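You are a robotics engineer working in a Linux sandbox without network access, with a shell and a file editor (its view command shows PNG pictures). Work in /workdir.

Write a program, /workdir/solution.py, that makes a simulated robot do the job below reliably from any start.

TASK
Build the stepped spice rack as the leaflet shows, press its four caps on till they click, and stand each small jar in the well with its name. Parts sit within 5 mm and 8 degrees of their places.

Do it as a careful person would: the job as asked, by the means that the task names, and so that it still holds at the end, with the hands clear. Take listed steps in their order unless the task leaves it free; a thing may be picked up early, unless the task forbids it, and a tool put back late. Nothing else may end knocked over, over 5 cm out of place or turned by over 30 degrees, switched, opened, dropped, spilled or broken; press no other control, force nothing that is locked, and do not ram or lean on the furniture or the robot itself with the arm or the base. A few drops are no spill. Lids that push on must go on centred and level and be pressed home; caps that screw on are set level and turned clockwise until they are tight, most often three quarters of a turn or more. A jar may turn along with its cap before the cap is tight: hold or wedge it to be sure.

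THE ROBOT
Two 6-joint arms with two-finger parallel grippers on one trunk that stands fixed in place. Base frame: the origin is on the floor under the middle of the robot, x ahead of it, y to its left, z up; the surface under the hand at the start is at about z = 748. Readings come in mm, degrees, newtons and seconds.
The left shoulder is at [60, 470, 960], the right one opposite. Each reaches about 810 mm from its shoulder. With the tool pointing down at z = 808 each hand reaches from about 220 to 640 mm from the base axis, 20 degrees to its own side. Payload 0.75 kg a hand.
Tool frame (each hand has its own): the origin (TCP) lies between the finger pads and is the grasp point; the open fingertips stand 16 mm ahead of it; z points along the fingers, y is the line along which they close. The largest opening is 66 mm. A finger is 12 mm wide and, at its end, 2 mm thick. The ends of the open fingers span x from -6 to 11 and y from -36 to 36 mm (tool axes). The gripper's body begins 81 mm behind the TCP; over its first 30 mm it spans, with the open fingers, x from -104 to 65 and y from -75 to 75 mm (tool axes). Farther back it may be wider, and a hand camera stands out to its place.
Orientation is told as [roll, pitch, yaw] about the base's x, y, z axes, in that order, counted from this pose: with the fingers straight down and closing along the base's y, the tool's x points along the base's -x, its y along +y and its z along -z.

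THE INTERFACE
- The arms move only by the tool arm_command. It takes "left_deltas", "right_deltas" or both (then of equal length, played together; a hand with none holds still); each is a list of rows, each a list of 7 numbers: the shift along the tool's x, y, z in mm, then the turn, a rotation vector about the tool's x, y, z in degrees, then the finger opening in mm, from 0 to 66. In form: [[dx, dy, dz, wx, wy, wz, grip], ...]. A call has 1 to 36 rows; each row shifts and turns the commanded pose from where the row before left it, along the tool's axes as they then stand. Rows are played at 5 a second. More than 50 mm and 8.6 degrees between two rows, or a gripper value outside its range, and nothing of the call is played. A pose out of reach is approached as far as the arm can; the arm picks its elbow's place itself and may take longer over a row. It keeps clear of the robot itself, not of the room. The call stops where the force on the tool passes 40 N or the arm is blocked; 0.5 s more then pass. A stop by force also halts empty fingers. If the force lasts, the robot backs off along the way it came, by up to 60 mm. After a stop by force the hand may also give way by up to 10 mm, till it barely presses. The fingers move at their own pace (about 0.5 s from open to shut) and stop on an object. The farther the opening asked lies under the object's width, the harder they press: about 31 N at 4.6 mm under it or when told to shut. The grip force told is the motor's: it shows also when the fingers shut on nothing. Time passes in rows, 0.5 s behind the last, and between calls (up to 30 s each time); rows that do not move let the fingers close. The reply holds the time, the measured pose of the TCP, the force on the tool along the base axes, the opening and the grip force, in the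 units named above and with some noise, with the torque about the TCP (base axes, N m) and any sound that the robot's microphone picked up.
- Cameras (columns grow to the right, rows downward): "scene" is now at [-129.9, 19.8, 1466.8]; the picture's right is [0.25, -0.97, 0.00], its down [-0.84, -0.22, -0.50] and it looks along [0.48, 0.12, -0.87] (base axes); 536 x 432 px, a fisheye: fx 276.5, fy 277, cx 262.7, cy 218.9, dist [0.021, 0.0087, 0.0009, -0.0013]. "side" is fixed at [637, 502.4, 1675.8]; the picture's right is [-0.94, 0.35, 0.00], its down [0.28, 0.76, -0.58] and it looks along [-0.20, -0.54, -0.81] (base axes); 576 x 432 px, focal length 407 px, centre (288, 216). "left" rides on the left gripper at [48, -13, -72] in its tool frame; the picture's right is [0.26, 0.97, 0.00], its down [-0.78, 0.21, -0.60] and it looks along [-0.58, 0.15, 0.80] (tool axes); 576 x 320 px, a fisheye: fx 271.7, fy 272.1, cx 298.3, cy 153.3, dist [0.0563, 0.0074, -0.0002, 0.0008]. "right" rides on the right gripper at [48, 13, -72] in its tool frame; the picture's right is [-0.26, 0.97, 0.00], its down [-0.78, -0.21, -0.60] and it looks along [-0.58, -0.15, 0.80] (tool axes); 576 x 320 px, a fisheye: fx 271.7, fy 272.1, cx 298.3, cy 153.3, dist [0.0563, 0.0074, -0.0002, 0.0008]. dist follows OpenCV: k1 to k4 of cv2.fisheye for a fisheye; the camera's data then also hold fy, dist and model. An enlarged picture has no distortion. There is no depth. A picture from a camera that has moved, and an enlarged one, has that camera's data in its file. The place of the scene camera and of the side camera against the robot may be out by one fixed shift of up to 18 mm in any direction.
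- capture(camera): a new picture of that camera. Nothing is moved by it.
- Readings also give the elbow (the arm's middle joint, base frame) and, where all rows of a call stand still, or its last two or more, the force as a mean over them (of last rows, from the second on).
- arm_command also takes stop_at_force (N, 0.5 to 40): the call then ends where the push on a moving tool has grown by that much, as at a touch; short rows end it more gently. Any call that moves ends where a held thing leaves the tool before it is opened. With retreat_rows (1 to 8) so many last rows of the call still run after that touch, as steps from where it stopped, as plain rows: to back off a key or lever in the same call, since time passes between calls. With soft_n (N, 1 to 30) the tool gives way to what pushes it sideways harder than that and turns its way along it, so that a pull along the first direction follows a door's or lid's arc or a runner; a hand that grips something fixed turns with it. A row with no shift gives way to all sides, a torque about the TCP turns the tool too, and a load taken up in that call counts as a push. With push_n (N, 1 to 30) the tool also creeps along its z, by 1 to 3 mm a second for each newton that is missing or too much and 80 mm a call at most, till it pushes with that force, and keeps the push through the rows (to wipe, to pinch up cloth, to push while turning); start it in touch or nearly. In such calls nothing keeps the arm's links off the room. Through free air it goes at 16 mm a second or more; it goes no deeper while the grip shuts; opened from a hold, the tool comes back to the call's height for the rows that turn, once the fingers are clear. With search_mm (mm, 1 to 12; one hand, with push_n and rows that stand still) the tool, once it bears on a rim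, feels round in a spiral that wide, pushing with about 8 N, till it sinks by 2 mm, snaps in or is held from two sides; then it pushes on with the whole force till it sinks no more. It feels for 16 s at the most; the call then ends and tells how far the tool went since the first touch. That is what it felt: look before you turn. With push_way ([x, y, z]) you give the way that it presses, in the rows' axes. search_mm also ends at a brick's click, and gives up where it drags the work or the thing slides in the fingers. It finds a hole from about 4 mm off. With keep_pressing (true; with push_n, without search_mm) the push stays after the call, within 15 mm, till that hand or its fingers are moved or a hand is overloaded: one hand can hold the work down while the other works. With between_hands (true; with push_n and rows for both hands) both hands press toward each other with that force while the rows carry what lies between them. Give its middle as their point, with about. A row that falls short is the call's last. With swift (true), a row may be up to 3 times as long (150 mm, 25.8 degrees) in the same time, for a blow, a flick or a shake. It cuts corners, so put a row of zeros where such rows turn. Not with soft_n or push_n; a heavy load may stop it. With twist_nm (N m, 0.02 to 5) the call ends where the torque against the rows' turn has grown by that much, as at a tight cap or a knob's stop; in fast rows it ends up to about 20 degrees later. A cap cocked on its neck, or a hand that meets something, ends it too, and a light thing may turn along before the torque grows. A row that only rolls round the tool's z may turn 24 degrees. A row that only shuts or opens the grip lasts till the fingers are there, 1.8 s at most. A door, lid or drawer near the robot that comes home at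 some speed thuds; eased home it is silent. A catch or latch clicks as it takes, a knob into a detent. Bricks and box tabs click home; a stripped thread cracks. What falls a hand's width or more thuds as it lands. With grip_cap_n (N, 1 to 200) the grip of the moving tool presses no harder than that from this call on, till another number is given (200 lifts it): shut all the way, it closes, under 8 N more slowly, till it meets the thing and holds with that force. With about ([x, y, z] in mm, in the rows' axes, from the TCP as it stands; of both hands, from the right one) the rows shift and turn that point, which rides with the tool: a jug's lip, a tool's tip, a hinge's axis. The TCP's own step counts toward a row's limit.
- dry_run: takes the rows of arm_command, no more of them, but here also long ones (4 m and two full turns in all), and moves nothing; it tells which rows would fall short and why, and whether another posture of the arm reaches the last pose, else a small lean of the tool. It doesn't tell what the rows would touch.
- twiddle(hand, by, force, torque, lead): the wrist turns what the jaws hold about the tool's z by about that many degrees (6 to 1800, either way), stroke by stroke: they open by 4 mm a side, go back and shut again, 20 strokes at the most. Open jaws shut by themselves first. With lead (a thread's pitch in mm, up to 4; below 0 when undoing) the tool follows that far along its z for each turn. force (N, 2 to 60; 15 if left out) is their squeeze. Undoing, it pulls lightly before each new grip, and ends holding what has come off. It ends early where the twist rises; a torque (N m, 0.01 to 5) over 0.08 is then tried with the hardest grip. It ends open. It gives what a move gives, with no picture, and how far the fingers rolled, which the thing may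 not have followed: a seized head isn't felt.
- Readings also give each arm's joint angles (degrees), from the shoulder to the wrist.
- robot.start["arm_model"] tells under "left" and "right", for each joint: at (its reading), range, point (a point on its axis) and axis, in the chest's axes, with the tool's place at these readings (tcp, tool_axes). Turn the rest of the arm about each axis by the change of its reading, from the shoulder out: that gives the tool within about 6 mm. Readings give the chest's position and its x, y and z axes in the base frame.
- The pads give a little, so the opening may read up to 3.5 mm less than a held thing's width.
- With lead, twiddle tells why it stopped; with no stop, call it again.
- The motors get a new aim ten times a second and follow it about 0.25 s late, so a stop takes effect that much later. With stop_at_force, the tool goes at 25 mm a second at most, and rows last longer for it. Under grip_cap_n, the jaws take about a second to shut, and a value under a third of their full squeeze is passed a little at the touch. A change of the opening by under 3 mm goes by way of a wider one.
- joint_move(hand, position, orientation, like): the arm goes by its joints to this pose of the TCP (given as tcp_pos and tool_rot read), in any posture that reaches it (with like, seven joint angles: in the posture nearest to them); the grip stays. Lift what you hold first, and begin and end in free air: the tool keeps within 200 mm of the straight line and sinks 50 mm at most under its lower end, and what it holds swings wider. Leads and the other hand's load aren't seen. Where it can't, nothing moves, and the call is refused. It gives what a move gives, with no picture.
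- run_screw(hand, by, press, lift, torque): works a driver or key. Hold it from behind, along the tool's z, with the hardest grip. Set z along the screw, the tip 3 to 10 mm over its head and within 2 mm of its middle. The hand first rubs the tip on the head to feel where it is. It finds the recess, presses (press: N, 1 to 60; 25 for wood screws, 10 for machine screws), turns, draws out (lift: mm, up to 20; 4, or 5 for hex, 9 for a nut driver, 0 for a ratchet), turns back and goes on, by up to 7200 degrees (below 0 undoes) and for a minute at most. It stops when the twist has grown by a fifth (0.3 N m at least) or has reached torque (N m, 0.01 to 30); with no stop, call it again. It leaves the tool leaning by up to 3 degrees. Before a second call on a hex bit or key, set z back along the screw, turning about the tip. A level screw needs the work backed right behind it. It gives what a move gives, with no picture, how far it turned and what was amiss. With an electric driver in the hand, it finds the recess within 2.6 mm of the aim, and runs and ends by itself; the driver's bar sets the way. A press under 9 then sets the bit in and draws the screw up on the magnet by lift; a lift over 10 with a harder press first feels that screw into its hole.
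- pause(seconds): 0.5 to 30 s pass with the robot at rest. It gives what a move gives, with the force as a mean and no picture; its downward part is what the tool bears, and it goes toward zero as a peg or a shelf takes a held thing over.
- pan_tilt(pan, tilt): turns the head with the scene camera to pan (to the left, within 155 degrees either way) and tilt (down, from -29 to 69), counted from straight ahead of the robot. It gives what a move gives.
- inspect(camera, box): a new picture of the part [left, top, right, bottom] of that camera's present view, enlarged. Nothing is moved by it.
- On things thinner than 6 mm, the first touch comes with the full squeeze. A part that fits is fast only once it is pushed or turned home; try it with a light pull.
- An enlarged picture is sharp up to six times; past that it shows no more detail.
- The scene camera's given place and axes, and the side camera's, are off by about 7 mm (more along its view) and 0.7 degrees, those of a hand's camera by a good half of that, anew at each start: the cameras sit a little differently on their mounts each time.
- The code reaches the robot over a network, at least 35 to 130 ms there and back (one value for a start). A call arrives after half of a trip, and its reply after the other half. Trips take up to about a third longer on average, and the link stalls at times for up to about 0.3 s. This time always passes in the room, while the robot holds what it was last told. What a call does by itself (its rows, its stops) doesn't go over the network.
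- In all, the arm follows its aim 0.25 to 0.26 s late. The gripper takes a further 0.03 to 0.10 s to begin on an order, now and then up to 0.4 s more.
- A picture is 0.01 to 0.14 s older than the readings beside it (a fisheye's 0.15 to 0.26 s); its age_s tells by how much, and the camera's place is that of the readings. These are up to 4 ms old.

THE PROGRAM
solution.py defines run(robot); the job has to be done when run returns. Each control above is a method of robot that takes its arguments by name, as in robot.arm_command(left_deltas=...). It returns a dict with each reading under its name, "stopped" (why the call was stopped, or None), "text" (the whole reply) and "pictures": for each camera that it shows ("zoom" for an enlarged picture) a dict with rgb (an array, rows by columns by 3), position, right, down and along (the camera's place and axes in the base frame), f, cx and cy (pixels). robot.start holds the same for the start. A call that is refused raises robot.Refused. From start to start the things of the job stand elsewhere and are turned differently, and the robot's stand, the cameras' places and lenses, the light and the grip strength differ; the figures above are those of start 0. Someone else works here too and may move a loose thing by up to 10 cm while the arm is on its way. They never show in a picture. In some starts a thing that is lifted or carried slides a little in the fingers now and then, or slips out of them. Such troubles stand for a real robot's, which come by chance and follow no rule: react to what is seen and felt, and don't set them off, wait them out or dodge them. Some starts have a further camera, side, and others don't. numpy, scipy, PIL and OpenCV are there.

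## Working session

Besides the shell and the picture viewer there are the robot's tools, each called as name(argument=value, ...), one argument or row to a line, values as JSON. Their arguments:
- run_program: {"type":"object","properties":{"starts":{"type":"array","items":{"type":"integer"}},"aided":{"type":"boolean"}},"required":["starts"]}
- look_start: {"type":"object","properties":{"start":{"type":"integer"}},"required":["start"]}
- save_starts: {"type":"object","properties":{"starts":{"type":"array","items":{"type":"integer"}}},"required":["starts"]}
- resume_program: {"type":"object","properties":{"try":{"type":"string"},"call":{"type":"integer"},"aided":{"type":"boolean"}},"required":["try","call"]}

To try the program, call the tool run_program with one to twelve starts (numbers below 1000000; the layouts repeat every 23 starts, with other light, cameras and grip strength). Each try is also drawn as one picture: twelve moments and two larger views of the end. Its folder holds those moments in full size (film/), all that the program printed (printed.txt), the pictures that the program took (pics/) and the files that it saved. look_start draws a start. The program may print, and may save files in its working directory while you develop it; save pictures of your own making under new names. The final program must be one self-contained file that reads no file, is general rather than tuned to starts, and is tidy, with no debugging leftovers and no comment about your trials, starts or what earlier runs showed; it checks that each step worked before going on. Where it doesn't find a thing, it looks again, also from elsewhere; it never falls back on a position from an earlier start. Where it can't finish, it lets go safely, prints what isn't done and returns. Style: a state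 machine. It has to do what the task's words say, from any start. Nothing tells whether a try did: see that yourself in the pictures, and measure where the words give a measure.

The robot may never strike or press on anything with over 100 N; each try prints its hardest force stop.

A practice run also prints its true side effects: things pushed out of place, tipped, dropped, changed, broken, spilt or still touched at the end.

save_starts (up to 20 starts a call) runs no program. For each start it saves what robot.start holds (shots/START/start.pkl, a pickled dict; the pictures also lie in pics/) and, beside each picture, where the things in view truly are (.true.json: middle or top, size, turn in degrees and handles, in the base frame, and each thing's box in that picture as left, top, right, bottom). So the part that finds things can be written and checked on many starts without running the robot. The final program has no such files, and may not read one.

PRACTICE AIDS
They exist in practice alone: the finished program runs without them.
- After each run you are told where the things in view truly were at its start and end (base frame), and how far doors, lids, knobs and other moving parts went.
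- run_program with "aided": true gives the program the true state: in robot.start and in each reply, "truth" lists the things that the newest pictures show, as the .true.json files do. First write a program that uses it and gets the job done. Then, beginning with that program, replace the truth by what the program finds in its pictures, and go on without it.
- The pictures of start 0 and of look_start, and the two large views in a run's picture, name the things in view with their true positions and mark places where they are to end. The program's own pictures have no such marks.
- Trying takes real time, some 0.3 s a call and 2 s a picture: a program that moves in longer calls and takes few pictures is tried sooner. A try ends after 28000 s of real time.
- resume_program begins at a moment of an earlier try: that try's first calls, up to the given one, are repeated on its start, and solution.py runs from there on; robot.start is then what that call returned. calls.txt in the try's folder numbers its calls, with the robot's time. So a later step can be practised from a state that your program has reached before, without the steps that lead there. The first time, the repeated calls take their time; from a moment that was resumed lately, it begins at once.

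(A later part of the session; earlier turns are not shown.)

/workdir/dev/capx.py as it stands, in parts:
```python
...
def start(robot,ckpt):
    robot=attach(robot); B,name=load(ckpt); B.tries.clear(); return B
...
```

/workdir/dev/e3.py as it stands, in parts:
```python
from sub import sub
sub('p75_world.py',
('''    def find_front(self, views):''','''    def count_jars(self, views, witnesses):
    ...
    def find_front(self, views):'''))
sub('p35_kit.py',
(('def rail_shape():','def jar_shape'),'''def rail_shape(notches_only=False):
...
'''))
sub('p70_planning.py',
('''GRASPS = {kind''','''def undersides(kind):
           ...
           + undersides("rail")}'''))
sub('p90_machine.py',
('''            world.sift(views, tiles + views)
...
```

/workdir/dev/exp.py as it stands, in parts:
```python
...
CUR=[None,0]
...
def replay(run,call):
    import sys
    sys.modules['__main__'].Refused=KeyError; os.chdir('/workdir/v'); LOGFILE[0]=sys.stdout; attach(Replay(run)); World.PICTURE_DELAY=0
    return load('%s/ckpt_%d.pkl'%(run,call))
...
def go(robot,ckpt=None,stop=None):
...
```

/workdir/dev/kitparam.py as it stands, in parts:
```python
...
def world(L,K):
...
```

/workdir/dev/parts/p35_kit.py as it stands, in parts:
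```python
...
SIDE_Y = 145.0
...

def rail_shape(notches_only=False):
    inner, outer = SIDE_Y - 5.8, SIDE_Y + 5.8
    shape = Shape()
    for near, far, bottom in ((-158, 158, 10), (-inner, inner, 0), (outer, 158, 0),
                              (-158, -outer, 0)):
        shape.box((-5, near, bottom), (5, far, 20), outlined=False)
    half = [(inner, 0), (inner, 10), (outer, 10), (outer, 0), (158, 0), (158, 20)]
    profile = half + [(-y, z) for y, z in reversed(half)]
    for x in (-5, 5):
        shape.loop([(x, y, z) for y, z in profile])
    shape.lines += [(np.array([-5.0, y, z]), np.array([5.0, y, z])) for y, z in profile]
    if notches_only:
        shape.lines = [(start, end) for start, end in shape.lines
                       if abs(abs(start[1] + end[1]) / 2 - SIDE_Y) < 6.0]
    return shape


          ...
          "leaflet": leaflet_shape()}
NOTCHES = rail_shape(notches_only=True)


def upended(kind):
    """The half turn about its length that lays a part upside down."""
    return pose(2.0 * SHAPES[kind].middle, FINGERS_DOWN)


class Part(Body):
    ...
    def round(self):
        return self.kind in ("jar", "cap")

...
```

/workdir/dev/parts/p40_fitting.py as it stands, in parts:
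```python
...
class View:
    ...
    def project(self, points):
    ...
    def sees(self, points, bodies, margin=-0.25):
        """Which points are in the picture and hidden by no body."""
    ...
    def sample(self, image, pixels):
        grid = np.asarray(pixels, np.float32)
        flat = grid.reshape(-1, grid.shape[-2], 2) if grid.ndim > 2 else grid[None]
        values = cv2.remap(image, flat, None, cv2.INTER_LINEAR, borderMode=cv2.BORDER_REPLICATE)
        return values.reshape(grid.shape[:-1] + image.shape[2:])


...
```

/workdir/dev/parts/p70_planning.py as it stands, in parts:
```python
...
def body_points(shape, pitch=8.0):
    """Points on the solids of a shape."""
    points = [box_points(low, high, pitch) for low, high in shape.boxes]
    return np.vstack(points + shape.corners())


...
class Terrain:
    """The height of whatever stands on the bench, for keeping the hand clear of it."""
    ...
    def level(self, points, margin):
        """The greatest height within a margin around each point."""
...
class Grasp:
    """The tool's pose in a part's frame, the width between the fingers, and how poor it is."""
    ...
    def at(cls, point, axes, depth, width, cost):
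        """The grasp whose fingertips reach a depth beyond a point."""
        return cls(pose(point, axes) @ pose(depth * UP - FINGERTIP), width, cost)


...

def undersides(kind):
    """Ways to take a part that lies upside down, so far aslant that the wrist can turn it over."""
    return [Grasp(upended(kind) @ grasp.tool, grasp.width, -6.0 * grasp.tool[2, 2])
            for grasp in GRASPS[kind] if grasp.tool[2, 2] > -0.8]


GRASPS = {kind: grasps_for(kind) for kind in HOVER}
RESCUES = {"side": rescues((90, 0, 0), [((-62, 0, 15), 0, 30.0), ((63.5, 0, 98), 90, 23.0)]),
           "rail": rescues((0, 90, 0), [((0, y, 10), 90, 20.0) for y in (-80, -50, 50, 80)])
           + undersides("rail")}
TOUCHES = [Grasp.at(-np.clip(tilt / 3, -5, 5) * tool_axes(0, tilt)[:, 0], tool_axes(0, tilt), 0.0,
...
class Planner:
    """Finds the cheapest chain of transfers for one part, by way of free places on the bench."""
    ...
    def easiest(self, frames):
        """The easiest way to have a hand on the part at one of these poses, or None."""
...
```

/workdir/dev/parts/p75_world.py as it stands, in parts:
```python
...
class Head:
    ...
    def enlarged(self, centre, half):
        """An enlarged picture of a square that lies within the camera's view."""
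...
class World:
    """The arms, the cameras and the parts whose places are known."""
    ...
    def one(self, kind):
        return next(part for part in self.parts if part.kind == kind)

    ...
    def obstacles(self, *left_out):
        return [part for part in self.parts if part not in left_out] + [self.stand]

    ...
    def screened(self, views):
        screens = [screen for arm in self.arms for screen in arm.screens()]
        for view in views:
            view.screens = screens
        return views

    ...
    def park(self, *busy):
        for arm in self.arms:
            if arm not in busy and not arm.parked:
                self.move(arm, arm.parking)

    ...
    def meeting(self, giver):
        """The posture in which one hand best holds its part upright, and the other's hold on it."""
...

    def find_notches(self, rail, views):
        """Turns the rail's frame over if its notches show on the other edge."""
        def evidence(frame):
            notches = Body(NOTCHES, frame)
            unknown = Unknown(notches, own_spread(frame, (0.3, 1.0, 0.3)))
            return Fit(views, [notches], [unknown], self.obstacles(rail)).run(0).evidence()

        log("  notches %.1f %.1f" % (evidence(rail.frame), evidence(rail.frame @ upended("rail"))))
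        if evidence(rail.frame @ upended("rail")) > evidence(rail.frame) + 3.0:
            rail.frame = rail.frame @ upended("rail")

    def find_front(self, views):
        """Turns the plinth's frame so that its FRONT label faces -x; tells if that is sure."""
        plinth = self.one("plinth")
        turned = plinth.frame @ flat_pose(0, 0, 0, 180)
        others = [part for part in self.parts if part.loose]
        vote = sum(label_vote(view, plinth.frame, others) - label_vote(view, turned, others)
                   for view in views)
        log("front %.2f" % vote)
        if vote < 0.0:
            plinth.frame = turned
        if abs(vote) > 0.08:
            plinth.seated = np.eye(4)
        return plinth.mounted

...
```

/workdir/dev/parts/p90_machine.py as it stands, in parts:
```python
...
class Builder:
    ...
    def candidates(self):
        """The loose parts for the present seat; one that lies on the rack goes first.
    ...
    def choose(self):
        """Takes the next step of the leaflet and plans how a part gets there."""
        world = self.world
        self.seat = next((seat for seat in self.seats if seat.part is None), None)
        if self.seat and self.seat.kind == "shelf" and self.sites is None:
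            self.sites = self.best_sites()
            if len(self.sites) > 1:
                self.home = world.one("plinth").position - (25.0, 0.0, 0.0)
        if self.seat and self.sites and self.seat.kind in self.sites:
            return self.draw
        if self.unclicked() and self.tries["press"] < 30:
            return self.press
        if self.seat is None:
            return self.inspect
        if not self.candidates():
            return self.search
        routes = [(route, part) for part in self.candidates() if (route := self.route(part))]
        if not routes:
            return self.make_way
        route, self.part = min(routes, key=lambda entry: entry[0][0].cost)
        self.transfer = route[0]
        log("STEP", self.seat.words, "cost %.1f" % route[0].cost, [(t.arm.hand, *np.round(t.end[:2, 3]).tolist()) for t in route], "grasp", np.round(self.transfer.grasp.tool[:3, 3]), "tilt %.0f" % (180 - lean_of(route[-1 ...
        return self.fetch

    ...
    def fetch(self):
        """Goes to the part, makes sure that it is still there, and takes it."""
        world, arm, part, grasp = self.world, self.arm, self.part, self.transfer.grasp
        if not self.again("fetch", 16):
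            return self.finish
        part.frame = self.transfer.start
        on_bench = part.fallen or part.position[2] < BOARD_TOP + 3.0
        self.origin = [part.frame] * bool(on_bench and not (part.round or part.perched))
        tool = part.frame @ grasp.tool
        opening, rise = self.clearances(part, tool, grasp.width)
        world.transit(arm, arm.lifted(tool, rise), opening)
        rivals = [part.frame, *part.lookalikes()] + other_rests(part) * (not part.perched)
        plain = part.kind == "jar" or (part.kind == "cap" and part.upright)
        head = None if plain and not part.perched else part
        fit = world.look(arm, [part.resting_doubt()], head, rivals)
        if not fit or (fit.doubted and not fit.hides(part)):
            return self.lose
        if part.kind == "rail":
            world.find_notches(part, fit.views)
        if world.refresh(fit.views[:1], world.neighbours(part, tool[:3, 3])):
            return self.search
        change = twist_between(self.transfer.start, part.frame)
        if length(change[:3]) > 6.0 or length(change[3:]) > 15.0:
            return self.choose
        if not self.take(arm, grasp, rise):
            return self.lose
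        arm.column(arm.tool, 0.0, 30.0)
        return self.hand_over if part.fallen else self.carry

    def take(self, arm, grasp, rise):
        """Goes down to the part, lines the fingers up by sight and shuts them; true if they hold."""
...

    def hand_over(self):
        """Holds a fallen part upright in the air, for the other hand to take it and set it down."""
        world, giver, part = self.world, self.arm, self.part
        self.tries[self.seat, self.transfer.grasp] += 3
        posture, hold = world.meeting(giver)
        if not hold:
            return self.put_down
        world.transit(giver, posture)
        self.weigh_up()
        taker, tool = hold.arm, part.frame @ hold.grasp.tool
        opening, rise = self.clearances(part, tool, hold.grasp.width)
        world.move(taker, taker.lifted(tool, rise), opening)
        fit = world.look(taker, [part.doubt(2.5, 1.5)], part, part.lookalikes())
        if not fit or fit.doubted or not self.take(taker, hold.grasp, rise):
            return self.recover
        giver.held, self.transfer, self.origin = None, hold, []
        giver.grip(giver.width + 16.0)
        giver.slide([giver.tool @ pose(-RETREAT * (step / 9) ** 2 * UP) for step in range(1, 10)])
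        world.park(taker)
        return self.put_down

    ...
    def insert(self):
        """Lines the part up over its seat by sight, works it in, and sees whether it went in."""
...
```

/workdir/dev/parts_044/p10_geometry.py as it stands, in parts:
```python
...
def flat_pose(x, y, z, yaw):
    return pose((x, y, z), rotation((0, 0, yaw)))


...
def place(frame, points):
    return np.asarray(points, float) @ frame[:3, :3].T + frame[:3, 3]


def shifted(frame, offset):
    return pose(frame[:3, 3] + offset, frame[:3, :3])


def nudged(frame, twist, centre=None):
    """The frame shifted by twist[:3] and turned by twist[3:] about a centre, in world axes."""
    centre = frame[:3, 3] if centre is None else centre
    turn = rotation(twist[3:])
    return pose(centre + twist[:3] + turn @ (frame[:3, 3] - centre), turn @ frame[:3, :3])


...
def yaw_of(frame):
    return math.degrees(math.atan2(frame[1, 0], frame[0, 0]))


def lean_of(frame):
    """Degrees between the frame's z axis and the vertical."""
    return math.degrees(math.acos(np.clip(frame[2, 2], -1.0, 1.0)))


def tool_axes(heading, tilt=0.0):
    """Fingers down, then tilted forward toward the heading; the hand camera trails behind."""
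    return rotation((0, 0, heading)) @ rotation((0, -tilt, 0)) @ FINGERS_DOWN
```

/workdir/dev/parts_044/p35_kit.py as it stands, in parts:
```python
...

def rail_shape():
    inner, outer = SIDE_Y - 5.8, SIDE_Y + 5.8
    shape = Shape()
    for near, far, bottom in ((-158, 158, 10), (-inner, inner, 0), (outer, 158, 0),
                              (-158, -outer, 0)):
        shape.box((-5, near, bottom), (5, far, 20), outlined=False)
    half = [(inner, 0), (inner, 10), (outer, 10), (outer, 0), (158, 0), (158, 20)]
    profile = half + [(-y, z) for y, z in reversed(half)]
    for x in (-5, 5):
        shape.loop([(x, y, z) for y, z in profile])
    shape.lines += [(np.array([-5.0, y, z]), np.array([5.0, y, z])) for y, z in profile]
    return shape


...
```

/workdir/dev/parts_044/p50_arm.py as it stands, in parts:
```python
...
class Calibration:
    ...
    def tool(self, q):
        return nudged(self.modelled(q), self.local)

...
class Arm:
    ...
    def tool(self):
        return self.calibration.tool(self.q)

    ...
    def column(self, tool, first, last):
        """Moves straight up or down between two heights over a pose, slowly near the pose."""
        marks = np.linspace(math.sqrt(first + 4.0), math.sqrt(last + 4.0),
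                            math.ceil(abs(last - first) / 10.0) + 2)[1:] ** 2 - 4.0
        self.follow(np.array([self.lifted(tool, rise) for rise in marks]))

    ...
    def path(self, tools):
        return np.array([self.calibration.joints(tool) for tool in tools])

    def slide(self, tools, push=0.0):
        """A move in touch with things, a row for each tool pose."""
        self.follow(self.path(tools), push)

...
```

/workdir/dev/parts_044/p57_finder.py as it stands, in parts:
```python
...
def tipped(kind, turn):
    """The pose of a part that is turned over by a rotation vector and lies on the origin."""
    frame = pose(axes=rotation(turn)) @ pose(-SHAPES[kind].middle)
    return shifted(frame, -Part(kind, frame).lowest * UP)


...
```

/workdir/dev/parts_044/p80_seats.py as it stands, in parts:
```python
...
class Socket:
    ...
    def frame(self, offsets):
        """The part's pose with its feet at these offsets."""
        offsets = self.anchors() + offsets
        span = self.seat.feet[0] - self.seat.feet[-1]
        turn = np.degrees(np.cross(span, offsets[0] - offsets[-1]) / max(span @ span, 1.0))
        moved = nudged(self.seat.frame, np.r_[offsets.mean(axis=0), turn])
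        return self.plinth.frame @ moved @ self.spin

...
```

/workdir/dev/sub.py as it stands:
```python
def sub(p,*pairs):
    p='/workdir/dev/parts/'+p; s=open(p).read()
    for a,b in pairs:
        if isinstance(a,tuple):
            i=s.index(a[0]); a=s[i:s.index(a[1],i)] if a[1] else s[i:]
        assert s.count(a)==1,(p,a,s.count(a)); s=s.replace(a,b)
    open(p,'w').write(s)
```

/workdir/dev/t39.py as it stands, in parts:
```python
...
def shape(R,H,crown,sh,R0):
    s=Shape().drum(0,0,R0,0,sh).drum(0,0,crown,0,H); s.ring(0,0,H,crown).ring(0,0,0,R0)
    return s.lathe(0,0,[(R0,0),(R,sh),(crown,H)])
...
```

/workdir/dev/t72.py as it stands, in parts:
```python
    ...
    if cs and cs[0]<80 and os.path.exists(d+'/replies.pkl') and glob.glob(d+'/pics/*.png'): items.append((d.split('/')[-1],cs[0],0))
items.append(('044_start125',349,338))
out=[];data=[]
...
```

```bash
cd /workdir/dev; cat > e4.py <<'EOF'
from sub import sub
sub('p35_kit.py',
 ('def rail_shape(notches_only=False):','def rail_shape():'),
 ('''    if notches_only:
        shape.lines = [(start, end) for start, end in shape.lines
                       if abs(abs(start[1] + end[1]) / 2 - SIDE_Y) < 6.0]
''',''),
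 ('NOTCHES = rail_shape(notches_only=True)\n',''))
sub('p75_world.py',
 (('    def find_notches(self','    def find_front(self'),
 '''    def find_notches(self, rail):
        """Turns the rail's frame over if the edge that should be whole has gaps at its ends."""
        def gaps(frame):
            steps = []
            for end, view in zip(ends, views):
                line = place(frame, end) + 5.0 * UP
                if view.sees(line, self.obstacles(rail, self.stand)[:-1]).all():
                    tone = np.log(view.sample(view.tone, view.project(line)))
                    steps.append(np.abs(tone[4:] - tone[:-4]).max())
            log("  notches", np.round(steps, 2))
            return min(steps, default=0.0)

        self.park()
        ends = [[(0, sign * y, 15) for y in SIDE_Y + np.arange(-14, 8, 0.5)] for sign in (1, -1)]
        centres = [self.head.wide.project(place(rail.frame, end[0])) for end in ends]
        views = self.screened([self.head.enlarged(centre, 0) for centre in centres])
        turned = rail.frame @ upended("rail")
        if gaps(rail.frame) > (0.12 if rail.upright else gaps(turned)):
            rail.frame = turned

'''))
sub('p75_world.py',('self.obstacles(rail, self.stand)[:-1]','[part for part in self.parts if part is not rail]'))
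sub('p90_machine.py',
 ('''        if part.kind == "rail":
            world.find_notches(part, fit.views)
''',''),
 ('''        if not self.candidates():
            return self.search
''','''        if not self.candidates():
            return self.search
        if self.seat.kind == "rail" and lean_of(world.one("rail").frame) < 135.0:
            if world.one("rail").tumbled or self.tries[self.seat, "search"]:
                world.find_notches(world.one("rail"))
'''))
EOF
python e4.py; grep -n "def find_front" -B4 parts/p75_world.py; cat sub.py; cat > t74.py <<'EOF'
from exp import *
import sys
World.shown=lambda s,f:None
B,name=replay('044_start125',349); W=B.world
rail=W.one('rail'); rail.frame=rail.frame@upended('rail'); print(rail.frame.round(2),rail.fallen)
for g in RESCUES['rail']:
    if g.width>15: continue
    h=Planner(W.arms,rail,W.obstacles(rail),[g],5.0).easiest([rail.frame])
    if not h: continue
    a=h.arm; was=rail.frame; a.held=rail; a.grasp=g.tool; LOGFILE[0]=None
    q,hold=W.meeting(a); a.held=None; rail.frame=was
    print(a.hand,g.tool[:3,3].round(),g.tool[:3,2].round(2),'cost %.1f'%h.cost,None if q is None else (q.round(),round(hold.cost,1),hold.start[:3,3],round(yaw_of(hold.start))))
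EOF
time python t74.py
```

```text
380-        turned = rail.frame @ upended("rail")
381-        if gaps(rail.frame) > (0.12 if rail.upright else gaps(turned)):
382-            rail.frame = turned
383-
384:    def find_front(self, views):
def sub(p,*pairs):
    p='/workdir/dev/parts/'+p; s=open(p).read()
    for a,b in pairs:
        if isinstance(a,tuple):
            i=s.index(a[0]); a=s[i:s.index(a[1],i)] if a[1] else s[i:]
        assert s.count(a)==1,(p,a,s.count(a)); s=s.replace(a,b)
    open(p,'w').write(s)
[[ -1.    -0.1    0.   411.52]
 [ -0.1    1.     0.   -24.57]
 [  0.     0.    -1.   779.48]
 [  0.     0.     0.     1.  ]] True
left [  0. -53.  -3.] [-0.   -0.64  0.77] cost 6.3 None
left [  0. -68.  -3.] [-0.   -0.64  0.77] cost 7.0 None
right [  0. -93.  -3.] [-0.   -0.64  0.77] cost 6.5 None
right [ 0. 67. -3.] [-0.   -0.64  0.77] cost 5.6 None
right [ 0. 82. -3.] [-0.   -0.64  0.77] cost 5.6 None
left [ 0. 97. -3.] [-0.   -0.64  0.77] cost 5.0 None
left [  0. 107.  -3.] [-0.   -0.64  0.77] cost 4.6 None
right [  0. -67.  -3.] [-0.    0.64  0.77] cost 5.6 None
right [  0. -82.  -3.] [-0.    0.64  0.77] cost 5.6 None
left [  0. -97.  -3.] [-0.    0.64  0.77] cost 5.0 None
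left [   0. -107.   -3.] [-0.    0.64  0.77] cost 4.6 None
left [ 0. 53. -3.] [-0.    0.64  0.77] cost 6.3 None
left [ 0. 68. -3.] [-0.    0.64  0.77] cost 7.0 None
right [ 0. 93. -3.] [-0.    0.64  0.77] cost 6.5 None
left [  0. 100.  -2.] [-0.   -0.77  0.64] cost 4.2 None
left [  0. 110.  -2.] [-0.   -0.77  0.64] cost 3.9 None
left [   0. -100.   -2.] [-0.    0.77  0.64] cost 4.2 None
left [   0. -110.   -2.] [-0.    0.77  0.64] cost 3.9 None
real	0m2.993s
user	0m3.002s
sys	0m0.148s
```

```bash
cd /workdir/dev; cat > e5.py <<'EOF'
from sub import sub
sub('p70_planning.py',
 (('def undersides(kind):','GRASPS = {'),''),
 ('''RESCUES = {"side"''','''TOPPLES = [Grasp.at((0, y, 6.0 - tilt / 10), FINGERS_DOWN @ tool_axes(heading, tilt), 0.0, 10.0,
                    tilt / 30) for y in (-50, 0, 50) for heading in (-90, 90) for tilt in (0, 15, 30)]
RESCUES = {"side"'''),
 ('''           + undersides("rail")}''','''           + TOPPLES}'''))
sub('p90_machine.py',
 ('''        if not self.take(arm, grasp, rise):
            return self.lose
''','''        if grasp in TOPPLES:
            return functools.partial(self.topple, rise)
        if not self.take(arm, grasp, rise):
            return self.lose
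'''),
 ('''    def hand_over(self):''','''    def topple(self, rise):
        """Pushes a rail that stands upside down over onto a face, where the ground is clearer."""
        arm, rail = self.arm, self.part
        tool, terrain = rail.frame @ self.transfer.grasp.tool, Terrain(self.world.obstacles(rail))
        points = place(rail.frame, body_points(rail.shape))
        way = min(rail.frame[:3, 0], -rail.frame[:3, 0], key=lambda across: np.abs(
            terrain.level(points + 22.0 * across, 10.0) - rail.lowest).sum())
        arm.column(tool, rise, 0.0)
        arm.slide([shifted(tool, step * way) for step in np.linspace(0, arm.opening / 2 + 13, 9)])
        arm.column(arm.tool, 0.0, rise)
        edge = rail.middle + 5.0 * way - 10.0 * UP
        rail.frame = nudged(rail.frame, np.r_[0, 0, 0, 90.0 * np.cross(UP, way)], edge)
        return self.choose

    def hand_over(self):'''))
EOF
python e5.py; grep -n "FINGERS_DOWN" parts/*.py; cat stub.py; sed -n '/^def other_rests/,/^class/p' parts/p57_finder.py
```

```text
parts/p10_geometry.py:20:FINGERS_DOWN = np.diag([-1.0, 1.0, -1.0])
parts/p10_geometry.py:100:    return rotation((0, 0, heading)) @ rotation((0, -tilt, 0)) @ FINGERS_DOWN
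parts/p35_kit.py:107:    return pose(2.0 * SHAPES[kind].middle, FINGERS_DOWN)
parts/p50_arm.py:126:        self.reading = pose(reply[self.hand + "_tcp_pos"], turn.as_matrix() @ FINGERS_DOWN)
parts/p50_arm.py:185:        angles = Rotation.from_matrix(aim[:3, :3] @ FINGERS_DOWN).as_euler("xyz", degrees=True)
parts/p70_planning.py:136:TOPPLES = [Grasp.at((0, y, 6.0 - tilt / 10), FINGERS_DOWN @ tool_axes(heading, tilt), 0.0, 10.0,
import sys,os; sys.path.insert(0,'/workdir/dev')
os.environ['OMP_NUM_THREADS']='1'
from exp import go
def run(robot): go(robot)
def other_rests(part):
    """The other ways in which a cap or the rail may rest at its spot; they look much alike."""
    if part.kind == "cap":
        rests = resting_poses("cap") + fallen_poses("cap")
    elif part.kind == "rail":
        yaw = yaw_of(part.frame[:, 1:]) - 90.0
        rests = [flat_pose(0, 0, BOARD_TOP, yaw) @ tipped("rail", (0, roll, 0))
                 for roll in (0, 90, -90)]
    else:
        rests = []
    return [shifted(rest, (*part.middle[:2], part.lowest - BOARD_TOP)) for rest in rests
            if rest[:3, 2] @ part.frame[:3, 2] < 0.97]


def level_under(board, point):
    """Height of the board or the table at a point."""
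    inside = (np.abs(place(inverse(board.frame), point)[..., :2]) < BOARD_HALF).all(axis=-1)
    return np.where(inside, BOARD_TOP, TABLE_TOP)


def find_board(views):
    """Finds the board and the plinth, and sets the views' camera right by their known sizes."""
    plan, found = Plan(views, BENCH_LOW, BENCH_HIGH), []
    for kind, yaws in (("plinth", np.arange(-15, 16, 1.5)), ("board", np.arange(-8, 8.1, 0.5))):
        rises = [found[0].position[2]] if found else BOARD_TOP + np.arange(-18.0, 31.0, 6.0)
        rests = [flat_pose(0, 0, z, yaw) for z in rises for yaw in yaws]
        found.append(Part(kind, plan.search(SHAPES[kind], rests, (330, -220), (720, 220), 1,
                                            pieces=80)[0]))
    for thing in found + views:
        thing.frame = shifted(thing.frame, (0, 0, BOARD_TOP - rises[0]))
    unknowns = [Unknown(views, spread(6.0, 0.6))]
    unknowns += [Unknown(part, spread((5, 5, 0), (0, 0, 0.7))) for part in found]
    fit = Fit(views, found, unknowns).run(4000)
    return found[1] if min(fit.support(part)[0] for part in found) > 0.4 else None


def label_vote(view, frame, others):
    """How surely a view shows the light label on the plinth's face toward -x, or else its lack."""
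    middle, ends = (place(frame, [(-88.5, way * y, z) for y in ys for way in (1, -1)
                                  for z in (4, 7, 10, 13, 16)])
                    for ys in (range(2, 46, 4), range(60, 150, 10)))
    seen = [points[view.sees(points, others, 4.0)] for points in (middle, ends)]
    bottom, top = view.project(place(frame, [(-88, 0, 0), (-88, 0, PLINTH_HEIGHT)]))
    facing = place(inverse(frame), view.position)[0] < -150.0
    if not facing or min(map(len, seen)) < 15 or length(top - bottom) < 10.0:
        return 0.0
    label, plain = (view.sample(view.rgb, view.project(points))[:, 1] + 2.0 for points in seen)
    contrast = math.log(np.percentile(label, 70) / np.median(plain))
    return (contrast - 0.42) * len(label) / len(middle)


# What the work so far tells a search: for each kind that was lost, how much poorer a likeness will
# do; and the parts that were thought to be somewhere and were not.
Hints = collections.namedtuple("Hints", "lenience mirages")


class Finder:
```

```bash
cd /workdir/dev; cat parts/p57_finder.py
```

```text
# ----------------------------------------------------------------------------------------------
# Finding and naming the parts
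# ----------------------------------------------------------------------------------------------

BENCH_LOW, BENCH_HIGH = np.array([200.0, -680.0]), np.array([850.0, 680.0])
TABLE_LOW, TABLE_HIGH = np.array([-200.0, -610.0]), np.array([380.0, 610.0])
PALETTE = {"salt": (203, 199, 209), "paprika": (134, 37, 31), "dill": (80, 113, 53),
           "turmeric": (196, 160, 31), "pepper": (39, 36, 36), "cinnamon": (91, 54, 35),
           "poppy": (65, 91, 129), "curry": (183, 100, 29), "sumac": (85, 42, 75),
           "rose": (205, 133, 152)}
WELLS = {"light shelf": ("salt", "paprika", "dill", "turmeric", "pepper"),
         "dark shelf": ("cinnamon", "poppy", "curry", "sumac", "rose")}
STOCK = {"plinth": ["plinth"], "leaflet": ["leaflet"], "shelf": list(WELLS), "rail": ["rail"],
         "side": ["side"] * 2, "jar": list(PALETTE), "cap": ["cap"] * 4}


def disc(radius, count=40):
    """Points spread evenly over a disc in the x-y plane."""
    number = np.arange(count) + 0.5
    return radius * np.sqrt(number / count)[:, None] * np.c_[np.cos(2.4 * number),
                                                             np.sin(2.4 * number), 0.0 * number]


def colour_at(views, points, bodies):
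    """The median colour of the points in the view that sees most of them, or None."""
    seen, view = max(((v.sees(points, bodies, -1.0), v) for v in views), key=lambda s: s[0].sum())
    if seen.sum() < 4:
        return None
    return np.median(view.sample(view.rgb, view.project(points[seen])), axis=0)


def colour_gap(colour, expected):
    """Squared difference of hue and, more leniently, of brightness; about 1 for a fair match."""
    gap = np.log((np.asarray(colour) + 12.0) / (np.asarray(expected) + 12.0))
    return ((gap - gap.mean()) ** 2).sum() / 0.15**2 + gap.mean() ** 2 / 0.45**2


def tipped(kind, turn):
    """The pose of a part that is turned over by a rotation vector and lies on the origin."""
    frame = pose(axes=rotation(turn)) @ pose(-SHAPES[kind].middle)
    return shifted(frame, -Part(kind, frame).lowest * UP)


def turned(rest, first, last, step):
    return [flat_pose(0, 0, BOARD_TOP, yaw) @ rest for yaw in np.arange(first, last, step)]


def resting_poses(kind):
    """The ways in which a part commonly rests at x = y = 0 on the board."""
    upright = np.eye(4)
    if kind == "shelf":
        return [rest for roll in (-9, 0, 9)
                for rest in turned(pose((0, 0, -abs(roll) / 3), rotation((0, roll, 0))), 0, 180, 3)]
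    if kind == "rail":
        return turned(upright, 0, 180, 2)
    if kind == "jar":
        return turned(upright, 0, 1, 1) + turned(tipped(kind, (0, 90, 0)), 0, 360, 7.5)
    if kind == "cap":
        return turned(upright, 0, 1, 1) + turned(tipped(kind, (0, 90, 0)), 0, 360, 30)
    if kind == "side":
        return turned(upright, 0, 360, 4)
    return turned(upright, -30, 30, 1.5)


def fallen_poses(kind):
    """The further ways in which it may rest after a fall: on a face, a cap also on its chamfer."""
    falls = {"side": (((90, 0, 0), 4), ((-90, 0, 0), 4)), "rail": (((0, 90, 0), 2),),
             "cap": (((0, 122, 0), 30), ((0, 180, 0), 360))}
    return [rest for turn, step in falls.get(kind, ())
            for rest in turned(tipped(kind, turn), 0, 360, step)]


def leaning_poses(kind):
    """The ways in which a side may lean on something."""
    return [rest for roll in (-60, -30, 30, 60) if kind == "side"
            for rest in turned(tipped(kind, (roll, 0, 0)), 0, 360, 5)]


def other_rests(part):
    """The other ways in which a cap or the rail may rest at its spot; they look much alike."""
    if part.kind == "cap":
        rests = resting_poses("cap") + fallen_poses("cap")
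    elif part.kind == "rail":
        yaw = yaw_of(part.frame[:, 1:]) - 90.0
        rests = [flat_pose(0, 0, BOARD_TOP, yaw) @ tipped("rail", (0, roll, 0))
                 for roll in (0, 90, -90)]
    else:
        rests = []
    return [shifted(rest, (*part.middle[:2], part.lowest - BOARD_TOP)) for rest in rests
            if rest[:3, 2] @ part.frame[:3, 2] < 0.97]


def level_under(board, point):
    """Height of the board or the table at a point."""
    inside = (np.abs(place(inverse(board.frame), point)[..., :2]) < BOARD_HALF).all(axis=-1)
    return np.where(inside, BOARD_TOP, TABLE_TOP)


def find_board(views):
    """Finds the board and the plinth, and sets the views' camera right by their known sizes."""
    plan, found = Plan(views, BENCH_LOW, BENCH_HIGH), []
    for kind, yaws in (("plinth", np.arange(-15, 16, 1.5)), ("board", np.arange(-8, 8.1, 0.5))):
        rises = [found[0].position[2]] if found else BOARD_TOP + np.arange(-18.0, 31.0, 6.0)
        rests = [flat_pose(0, 0, z, yaw) for z in rises for yaw in yaws]
        found.append(Part(kind, plan.search(SHAPES[kind], rests, (330, -220), (720, 220), 1,
                                            pieces=80)[0]))
    for thing in found + views:
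        thing.frame = shifted(thing.frame, (0, 0, BOARD_TOP - rises[0]))
    unknowns = [Unknown(views, spread(6.0, 0.6))]
    unknowns += [Unknown(part, spread((5, 5, 0), (0, 0, 0.7))) for part in found]
    fit = Fit(views, found, unknowns).run(4000)
    return found[1] if min(fit.support(part)[0] for part in found) > 0.4 else None


def label_vote(view, frame, others):
    """How surely a view shows the light label on the plinth's face toward -x, or else its lack."""
    middle, ends = (place(frame, [(-88.5, way * y, z) for y in ys for way in (1, -1)
                                  for z in (4, 7, 10, 13, 16)])
                    for ys in (range(2, 46, 4), range(60, 150, 10)))
    seen = [points[view.sees(points, others, 4.0)] for points in (middle, ends)]
    bottom, top = view.project(place(frame, [(-88, 0, 0), (-88, 0, PLINTH_HEIGHT)]))
    facing = place(inverse(frame), view.position)[0] < -150.0
    if not facing or min(map(len, seen)) < 15 or length(top - bottom) < 10.0:
        return 0.0
    label, plain = (view.sample(view.rgb, view.project(points))[:, 1] + 2.0 for points in seen)
    contrast = math.log(np.percentile(label, 70) / np.median(plain))
    return (contrast - 0.42) * len(label) / len(middle)


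# What the work so far tells a search: for each kind that was lost, how much poorer a likeness will
# do; and the parts that were thought to be somewhere and were not.
Hints = collections.namedtuple("Hints", "lenience mirages")


class Finder:
    """Looks for parts that are not yet known, in pictures taken from one place."""

    ENOUGH = {"plinth": 0.65, "leaflet": 0.45, "side": 0.62, "shelf": 0.7, "rail": 0.65,
              "jar": 0.55, "cap": 0.5}

    def __init__(self, views, known, hints, witnesses=(), low=BENCH_LOW, high=BENCH_HIGH):
        self.hints = hints
        self.views = list(views) + [view for view in witnesses if view not in views]
        self.known = list(known)
        self.board = next(part for part in known if part.kind == "board")
        self.low = np.maximum(low, self.board.position[:2] + TABLE_LOW)
        self.high = np.minimum(high, self.board.position[:2] + TABLE_HIGH)
        self.plan = Plan(views, self.low - 160.0, self.high + 160.0)
        for part in known:
            if part is not self.board:
                self.cover(part)

    def cover(self, part):
        """Small and printed parts are blanked out, lest their edges be taken for another part."""
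        printed = part.kind == "leaflet" or (part.kind == "shelf" and not self.hints.lenience)
        self.plan.cover(part, wholly=printed or part.round)

    def seeing(self, part):
        corners = place(part.frame, np.vstack(part.shape.corners()))
        return [view for view in self.views if view.inside(view.project(corners), -20.0).any()
                and length(part.middle - view.position) < 2.0 * view.focal[0]]

    def scatter(self, part):
        """How far a part may be from where the search has put it."""
        ray = unit(part.middle - self.plan.eye)
        along_ray = np.r_[10.0 * ray, 0.0, 0.0, 0.0]
        if part.tumbled and part.perched:
            sight = pose(axes=rotation(np.degrees(np.cross(ray, UP))))
            return own_spread(sight, (4.0, 4.0, 15.0), (8.0, 8.0, 1.5))
        if part.fallen:
            return np.c_[spread(3.0, (5.0, 5.0, 1.5)), 1.5 * along_ray]
        if part.kind == "shelf":
            return np.c_[own_spread(part.frame, 3.0, (1.5, 5.0, 1.0)), along_ray]
        if part.kind == "rail":
            return own_spread(part.frame, (2.5, 10.0, 0.5), (0.0, 0.0, 1.2))
        if part.kind == "side":
            return own_spread(part.frame, (2.5, 3.5, 0.5), (2.0, 0.0, 1.2))
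        return part.doubt((2.5, 2.5, 0.5), (0.0, 0.0, 6.0 if part.round else 1.2))[1]

    def settle(self, part):
        """Fits a part's pose to the pictures; tells how well its outline is borne out."""
        views, scatter = self.seeing(part), self.scatter(part)
        if not views:
            return 0.0
        fit = Fit(views, [part], [Unknown(part, scatter, part.middle)], self.known)
        share, count = fit.run(0 if part.round else 300, 3 if part.tumbled else 1).support()
        if (part.kind == "shelf" or (part.tumbled and part.perched)) and share > 0.5:
            self.bring_to_rest(part)
            fit = Fit(views, [part], [Unknown(*part.resting_doubt(0.5))], self.known)
            share, count = fit.run(0).support()
        return share * count / (count + 3.0)

    def bring_to_rest(self, part):
        """Slides a part along the line of sight until it touches what it lies on."""
        ground = Terrain(self.known if part.perched else [self.board])
        ray = (part.middle - self.plan.eye) / (self.plan.eye[2] - part.middle[2])
        for _ in range(3):
            points = place(part.frame, body_points(part.shape, 7.0))
            gap = np.percentile(points[:, 2] - ground.level(points, 0.0), 1.0)
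            part.frame = shifted(part.frame, 0.8 * gap * ray)

    def colour(self, part, points, hidden_by_itself=True):
        bodies = self.known + [part] * hidden_by_itself
        return colour_at(self.views, place(part.frame, points), bodies)

    def facing(self, part, radius, heights):
        """Points on the wall of a round part that face the camera."""
        eye = place(inverse(part.frame), self.plan.eye)
        angles = math.atan2(eye[1], eye[0]) + np.linspace(-0.6, 0.6, 5)
        return np.array([(radius * math.cos(a), radius * math.sin(a), z)
                         for a in angles for z in heights])

    def misfits(self, part):
        """For each name that the part might have, how badly its colours fit; 1 is fair."""
        if part.kind == "cap":
            colour = self.colour(part, self.facing(part, CAP_RADIUS, (4, 7, 10, 13)))
            return {} if colour is None else {"cap": colour_gap(np.maximum(colour, 28), (28,) * 3)}
        if part.kind == "jar":
            gain, glare = (0.36, 6.0) if part.upright else (0.45, 20.0)
            seen = [(self.colour(part, self.facing(part, 19.0, range(8, 45, 8))), gain, glare)]
            if part.upright:
                seen.append((self.colour(part, disc(15.0) + (0, 0, JAR_HEIGHT)), 1.0, 0.0))
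            seen = [entry for entry in seen if entry[0] is not None]
            return {name: np.mean([colour_gap(colour, gain * np.array(tint) + glare)
                                   for colour, gain, glare in seen])
                    for name, tint in PALETTE.items() if seen}
        if part.kind == "shelf":
            return self.read_wells(part)
        return {part.kind: 0.0}

    def read_wells(self, shelf):
        """Tells the shelves apart by their labels, and turns the first name to the left."""
        colours = [self.colour(shelf, disc(12.0) + (0, well * WELL_PITCH, SHELF_THICKNESS))
                   for well in range(2, -3, -1)]
        seen = [well for well, colour in enumerate(colours) if colour is not None]
        if len(seen) < 3:
            return {}
        found = np.array([colours[well] for well in seen])
        found = (found - found.mean(axis=1, keepdims=True) * 0.6)
        options = []
        for (name, wells), way in itertools.product(WELLS.items(), (1, -1)):
            printed = np.array([PALETTE[spice] for spice in wells[::way]], float)[seen]
            printed = (printed - printed.mean(axis=1, keepdims=True) * 0.6)
            likeness = unit((found - found.mean(axis=0)).ravel()) @ unit(
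                (printed - printed.mean(axis=0)).ravel())
            options.append((likeness, name, way))
        likeness, name, way = max(options)
        if way < 0:
            shelf.frame = shelf.frame @ flat_pose(0, 0, 0, 180)
        return {name: (1.0 - likeness) / 0.15}

    def search(self, kind, rests, low, high, count):
        """Likely poses; the rests of a lost cap look so alike that each is searched by itself."""
        pitch, pieces = (3.0, 24) if kind in ("jar", "cap") else (4.0, 50)
        apart = kind == "cap" and kind in self.hints.lenience
        for _, group in itertools.groupby(rests, lambda rest: apart and round(lean_of(rest))):
            yield from self.plan.search(SHAPES[kind], list(group), low, high, count, pitch, pieces)

    def candidates(self, kind, count):
        """Parts of a kind wherever the edges suggest one; one that was lost may lie anyhow."""
        low = self.low + (kind == "leaflet") * np.array([2 * BOARD_HALF[0], 0.0])
        lost = kind in self.hints.lenience
        for rests in resting_poses(kind), fallen_poses(kind) * lost:
            for frame in self.search(kind, rests, low, self.high, count):
                yield from self.levels(kind, frame)
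        if lost:
            yield from self.perches(kind, count // 2)

    def perches(self, kind, count):
        """Parts that may have fallen onto the rack or, if they are large, against anything."""
        rests, ground = resting_poses(kind) + fallen_poses(kind), Terrain(self.known)
        if kind in ("jar", "cap"):
            areas = [place(base.frame, np.vstack(base.shape.corners())) for base in self.known
                     if base.kind in ("plinth", "shelf")]
        else:
            areas = [np.c_[[self.low, self.high], [BOARD_TOP + 15.0] * 2]]
            rests += leaning_poses(kind)
        for area in areas:
            low, high = area.min(axis=0), area.max(axis=0)
            raised = [shifted(rest, (high[2] - 3.0 - BOARD_TOP) * UP) for rest in rests]
            for frame in self.search(kind, raised, low[:2], high[:2], count):
                part = Part(kind, frame, perched=True)
                if not part.round or abs(ground.level(part.middle, 0.0) - high[2]) < 3.0:
                    yield part

    def levels(self, kind, frame):
        """The parts, on the board or on the table, that look like one at this pose."""
        found = Part(kind, frame)
        if kind == "cap" and not found.upright:
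            yield from self.levels(kind, other_rests(found)[0])
        ray = (frame[:3, 3] - self.plan.eye) / (self.plan.eye[2] - frame[2, 3])
        for level in (BOARD_TOP, TABLE_TOP):
            rise = level - (found.lowest if kind != "shelf" else frame[2, 3])
            part = Part(kind, shifted(frame, -rise * ray))
            ground = level_under(self.board, part.middle + disc(5.0 if part.round else 8.0, 8))
            if level == ground.max() or (level in ground and not part.round):
                yield part

    def merit(self, part, names):
        share = self.settle(part) - 0.6 * max(0.7 - self.plan.open_share(part), 0.0)
        solid = [other for other in self.known if not (part.tumbled and other.round)]
        if share < 0.35 or any(part.overlaps(other) for other in solid):
            return 0.0
        part.misfits = self.misfits(part)
        misfit = min([value for name, value in part.misfits.items() if name in names], default=50)
        part.why = share, misfit  # DEV
        unlikely = (part.kind != "jar" and not part.upright) + 1.0 * part.perched
        unlikely += 0.7 * sum(other.kind == part.kind and length(other.middle - part.middle) < 12.0
                              for other in self.hints.mirages)
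        return share - (0.1 if unlikely else 0.05) * max(misfit - 1.5, 0.0) - 0.1 * unlikely

    def choose(self, candidates, names, stricter=0.0):
        """Takes the best candidates that agree with each other, up to one for each name."""
        found, rated = [], [(self.merit(part, names), part) for part in candidates]
        while rated and len(found) < len(names):
            merit, part = max(rated, key=lambda entry: entry[0])
            part.merit = merit  # DEV
            if merit < self.ENOUGH[part.kind] + stricter - self.hints.lenience.get(part.kind, 0.0):
                break
            found.append(part)
            self.known.append(part)
            self.cover(part)
            rated = [(self.merit(other, names) if length(other.middle - part.middle) < 130.0
                      else merit, other) for merit, other in rated
                     if merit > 0.0 and other is not part and len(found) < len(names)]
        self.rest = sorted(rated, key=lambda e: -e[0])[:2]  # DEV
        if found:
            costs = [[part.misfits.get(name, 50.0) for name in names] for part in found]
            for row, column in zip(*linear_sum_assignment(np.sqrt(costs))):
                found[row].name = names[column]
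        return found

    def find(self, kind, names):
        """The parts of a kind; if caps are lacking, likely spots are tried in every rest."""
        candidates = list(self.candidates(kind, 12 + 5 * len(names)))
        found = self.choose(candidates, names)
        if kind == "cap" and len(found) < len(names):
            likely = sorted((part for part in candidates if part not in found),
                            key=lambda part: -self.merit(part, names))[:4]
            twins = [Part(kind, frame, perched=part.perched)
                     for part in likely for frame in other_rests(part)]
            found += self.choose(twins, names[len(found):], 0.1)
        return found
```

```bash
cd /workdir/dev; python - <<'EOF'
from sub import sub
sub('p57_finder.py',('''        rests = [flat_pose(0, 0, BOARD_TOP, yaw) @ tipped("rail", (0, roll, 0))
                 for roll in (0, 90, -90)]
''','''        roll = 90.0 * round(abs(part.frame[2, 2]))
        rests = [flat_pose(0, 0, BOARD_TOP, yaw) @ tipped("rail", (0, roll, 0))]
'''))
EOF
cat > ../solution.py <<'EOF'
import sys,os; sys.path.insert(0,'/workdir/dev')
os.environ['OMP_NUM_THREADS']='1'
from exp import go,CUR
def run(robot): go(robot,'044_start125/ckpt_338.pkl',lambda B,name: (B.seat and B.seat.kind=='jar') or CUR[1]>520)
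EOF
cat allmock.sh; (bash allmock.sh > /tmp/allmock.txt 2>&1 &)
```

```text
cd /workdir/dev
(for l in 19 14 12 0 2 3 5 7 8 9 10 11; do echo -n "$l: "; python mock.py $l $1 2>&1 | tail -3 | tr '\n' ' '; echo; done > /tmp/a.txt) & (for l in 16 15 21 22 1 4 6 13 17 18 20; do echo -n "$l: "; python mock.py $l $1 2>&1 | tail -3| tr '\n' ' '; echo; done > /tmp/b.txt); wait; cat /tmp/a.txt /tmp/b.txt | sed 's/The rack is built and filled./ok/' | cut -c1-150 | tr '\n' '|'
```

resume_program(
  try="044_start125",
  call=338,
)

```text
start 125: the program ran to its end; ended at 922 s after 134 calls; force stops 0; side effects: none; picture: runs/045_start125/film.png
truly, at the start (base frame, mm): spice rack plinth middle [543.0, -62.0, 770.0], turned -90.0 degrees; stepped side middle [378.0, 29.0, 822.0], turned 180.0 degrees; stepped side middle [377.0, -151.0, 822.0], turned 180.0 degrees; small salt jar middle [368.0, -388.0, 795.0], turned -179.0 degrees; small paprika jar middle [498.0, -265.0, 795.0], turned 106.0 degrees; small dill jar middle [320.0, -478.0, 795.0], turned -116.0 degrees; small turmeric jar middle [502.0, -350.0, 795.0], turned -167.0 degrees; small pepper jar middle [322.0, -67.0, 795.0], turned -101.0 degrees; light jar shelf middle [484.0, 209.0, 767.0], turned 0.0 degrees; small cinnamon jar middle [471.0, -430.0, 795.0], turned -145.0 degrees; small poppy jar middle [673.0, -337.0, 783.0], turned -93.0 degrees; small curry jar middle [403.0, -295.0, 795.0], turned 105.0 degrees; small sumac jar middle [550.0, -435.0, 795.0], turned -155.0 degrees; small rose jar middle [545.0, -561.0, 768.0], turned 176.0 degrees; dark jar shelf middle [548.0, 365.0, 767.0], turned 22.0 degrees; notched rail middle [484.0, 142.0, 770.0], turned 0.0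 degrees
truly, at the end (base frame, mm): spice rack plinth middle [544.0, -62.0, 770.0], turned -90.0 degrees; stepped side middle [544.0, 83.0, 830.0], turned -90.0 degrees; stepped side middle [543.0, -207.0, 830.0], turned -90.0 degrees; small salt jar middle [368.0, -388.0, 795.0], turned -179.0 degrees; small paprika jar middle [498.0, -265.0, 795.0], turned 106.0 degrees; small dill jar middle [320.0, -478.0, 795.0], turned -116.0 degrees; small turmeric jar middle [502.0, -350.0, 795.0], turned -167.0 degrees; small pepper jar middle [322.0, -67.0, 795.0], turned -101.0 degrees; light jar shelf middle [501.0, -61.0, 805.0], turned -90.0 degrees; small cinnamon jar middle [471.0, -430.0, 795.0], turned -145.0 degrees; small poppy jar middle [673.0, -337.0, 783.0], turned -93.0 degrees; small curry jar middle [403.0, -295.0, 795.0], turned 105.0 degrees; small sumac jar middle [550.0, -435.0, 795.0], turned -155.0 degrees; small rose jar middle [545.0, -561.0, 768.0], turned 176.0 degrees; dark jar shelf middle [564.0, -62.0, 853.0], turned -90.0 degrees; notched rail middle [404.0, -24.0, 770.0], turned -87.0 degrees
Not done: rail, rose jar, sumac jar, curry jar, poppy jar, cinnamon jar, pepper jar, turmeric jar, dill jar, paprika jar, salt jar
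```

```bash
cd /workdir; cat /tmp/allmock.txt; echo; grep -av "rival\|own \|near " runs/045_start125/log.txt | head -50 | cut -c1-200
```

```text
19: 143 left: side [611. 221. 768.] 0 pick 0.2 put 0.2 [('plinth', 50)] left: side [438.  -9. 760.] 0 pick 0.5 put 2.8 [] |14: 143 left: side [591. 240. 768.] 0 pick 0.1 put 0.1 [('plinth', 50)] left: side [427.   4. 760.] 0 pick 0.2 put 1.3 [] |12: 143 left: side [435. 180. 760.] 0 pick 0.0 put None [] left: side [633. -48. 768.] 0 pick 2.1 put 2.1 [('plinth', 50)] |0: 143 left: side [550.  85. 768.] 0 pick 0.5 put 0.5 [('plinth', 50)] left: side [ 385. -150.  760.] 0 pick 0.0 put 3.2 [('dill', 30)] |2: 143 left: side [550. 185. 768.] 0 pick 0.0 put 0.0 [('plinth', 50)] left: side [385. -50. 760.] 0 pick 0.6 put 2.7 [('salt', 21), ('turmeric', 37)]|3: 143 left: side [556. 119. 768.] 0 pick 0.4 put 0.4 [('plinth', 50)] left: side [ 386. -113.  760.] 0 pick 0.0 put 3.0 [('salt', 48)] |5: 143 left: side [550. 185. 768.] 0 pick 0.0 put 0.0 [('plinth', 50)] left: side [385. -50. 760.] 0 pick 0.0 put 2.7 [] |7: 143 left: side [550.  85. 768.] 0 pick 0.5 put 0.5 [('plinth', 50)] left: side [ 385. -150.  760.] 0 pick 0.0 put 3.2 [('turmeric', 42)] |8: 143 left: side [550. 185. 768.] 0 pick 0.0 put 0.0 [('plinth', 50)] left: side [385. -50. 760.] 0 pick 0.0 put 2.7 [] |9: 143 left: side [548. 139. 768.] 0 pick 0.2 put 0.2 [('plinth', 50)] left: side [ 388. -100.  760.] 0 pick 0.0 put 2.8 [('turmeric', 53)] |10: 143 left: side [543.  83. 768.] 0 pick 0.5 put 0.5 [('plinth', 50)] left: side [ 377. -151.  760.] 0 pick 0.0 put 3.1 [] |11: 143 left: side [544. 235. 768.] 0 pick 0.0 put 0.0 [('plinth', 50)] left: side [379.   1. 760.] 0 pick 0.0 put 2.6 [] |16: 143 left: side [600. 185. 768.] 0 pick 0.4 put 0.4 [('plinth', 50)] left: side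 [435. -50. 760.] 0 pick 0.0 put 3.0 [] |15: 143 left: side [335. 180. 760.] 0 pick 0.0 put 4.6 [] left: side [477. -45. 768.] 0 pick 0.8 put 0.8 [('plinth', 50)] |21: 143 left: side [552. 182. 768.] 0 pick 0.1 put 0.1 [('plinth', 50)] left: side [386. -52. 760.] 0 pick 0.0 put None [] |22: 143 left: side [550. 185. 768.] 0 pick 0.0 put 0.0 [('plinth', 50)] left: side [385. -50. 760.] 0 pick 0.0 put 2.7 [('salt', 57), ('turmeric', 39)|1: 143 left: side [514. 223. 768.] 0 pick 0.0 put 0.0 [('plinth', 50)] left: side [350. -13. 760.] 0 pick 0.0 put 2.6 [] |4: 143 left: side [500. 235. 768.] 0 pick 0.0 put 0.0 [('plinth', 50)] left: side [335.   0. 760.] 0 pick 0.0 put 2.6 [('pepper', 41)] |6: 143 left: side [500. 235. 768.] 0 pick 0.0 put 0.0 [('plinth', 50)] left: side [335.   0. 760.] 0 pick 0.0 put 2.6 [('pepper', 55)] |13: 143 left: side [500. 135. 768.] 0 pick 0.0 put 0.0 [('plinth', 50)] left: side [ 335. -100.  760.] 0 pick 0.0 put 2.7 [] |17: 143 left: side [508. 143. 768.] 0 pick 0.0 put 0.0 [('plinth', 50)] left: side [338. -89. 760.] 0 pick 0.0 put 2.7 [] |18: 143 left: side [500. 235. 768.] 0 pick 0.0 put 0.0 [('plinth', 50)] left: side [335.   0. 760.] 0 pick 0.0 put 2.6 [('turmeric', 55), ('curry', 37|20: 143 left: side [500. 135. 768.] 0 pick 0.0 put 0.0 [('plinth', 50)] left: side [ 335. -100.  760.] 0 pick 0.0 put 2.7 [('salt', 29)] |
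[search call 338 t 639 cpu 1 real 568]
  rack [(0.94, [-0.4, 0.3, 0.1]), (0.9, [0.2, 0.3, 0.1]), (0.33, [33.2, -1.2, 0.1])]
[choose call 349 t 644 cpu 13 real 593]
  notches [0.5  0.33]
STEP rail cost 0.0 [('right', 412.0, -25.0)] grasp [ -0. -54. -10.] tilt 0
[fetch call 351 t 644 cpu 13 real 602]
   look 80 sup 0.84 596 | rail 0.88 99 w0.53 (-0.7 0 0.7 -0.1 0 -0.1) | cam (-0.7 -0.4 0.8 -0.2 -0.1 -0.3)
[topple call 354 t 663 cpu 14 real 610]
[choose call 357 t 670 cpu 14 real 617]
  notches [0.32 0.03]
  notches [0.02 0.1 ]
STEP rail cost 0.4 [('right', 416.0, -24.0)] grasp [-14. -76.  10.] tilt 0
[fetch call 360 t 676 cpu 14 real 623]
   look 81 sup 0.85 606 | rail 0.84 98 w0.71 (0.3 -0.1 -0.1 0.6 -1.3 0.2) | cam (0.8 0.1 0.1 -0.1 0.1 0.1)
[choose call 363 t 682 cpu 15 real 631]
  notches [0.34 1.46]
STEP rail cost 0.0 [('right', 425.0, -24.0)] grasp [ -0. -46. -10.] tilt 1
[fetch call 366 t 690 cpu 15 real 636]
   look 82 sup 0.85 576 | rail 0.87 111 w0.65 (-0.5 0.1 0.5 -0.5 1.3 -0.1) | cam (-0.1 0.5 0 -0.1 -0.1 -0.1)
[topple call 369 t 696 cpu 16 real 644]
[choose call 372 t 703 cpu 16 real 649]
  notches [0.05 0.03]
  notches [0.09 0.03]
STEP rail cost 0.0 [('right', 419.0, -24.0)] grasp [ 14. -76.  10.] tilt 0
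[fetch call 375 t 709 cpu 16 real 655]
   look 83 sup 0.82 572 | rail 0.79 107 w0.60 (0.1 0 -0.2 0 0 0) | cam (0 -0.2 -0.2 0 0 0.1)
[choose call 378 t 715 cpu 17 real 663]
  notches [0.61 0.38]
STEP rail cost 0.0 [('right', 408.0, -26.0)] grasp [ -0. -54. -10.] tilt 0
[fetch call 381 t 723 cpu 17 real 670]
   DRIFT [ 6.  -2.2 -3.4]
   look 84 sup 0.85 608 | rail 0.91 111 w0.82 (-0.2 0.2 0.2 -0.2 0.1 -0.1) | cam (-0.3 -0.1 0.3 0.2 0 -0.1)
[topple call 385 t 730 cpu 18 real 678]
[choose call 388 t 737 cpu 18 real 683]
  notches [0.3  0.04]
  notches [0.02 0.05]
STEP rail cost 0.0 [('right', 413.0, -25.0)] grasp [-14. -76.  10.] tilt 0
[fetch call 391 t 743 cpu 18 real 689]
   look 85 sup 0.83 595 | rail 0.82 113 w0.61 (0.1 0 -0.1 0 0 0) | cam (0.6 0.1 0.1 -0.1 0.1 0.1)
[choose call 394 t 749 cpu 20 real 696]
  notches [0.36 1.51]
STEP rail cost 0.0 [('right', 423.0, -25.0)] grasp [ -0. -54. -10.] tilt 1
[fetch call 397 t 757 cpu 20 real 702]
   look 86 sup 0.84 611 | rail 0.80 98 w0.36 (-0.3 0 0.3 -0.5 0.9 -0.2) | cam (-0.6 0 0.6 0.1 0 -0.1)
[topple call 400 t 763 cpu 21 real 709]
[choose call 403 t 770 cpu 21 real 715]
  notches [0.05 0.02]
  notches [0.11 0.15]
STEP rail cost 0.0 [('right', 398.0, -29.0)] grasp [-14. -76.  10.] tilt 1
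[fetch call 406 t 776 cpu 21 real 721]
```

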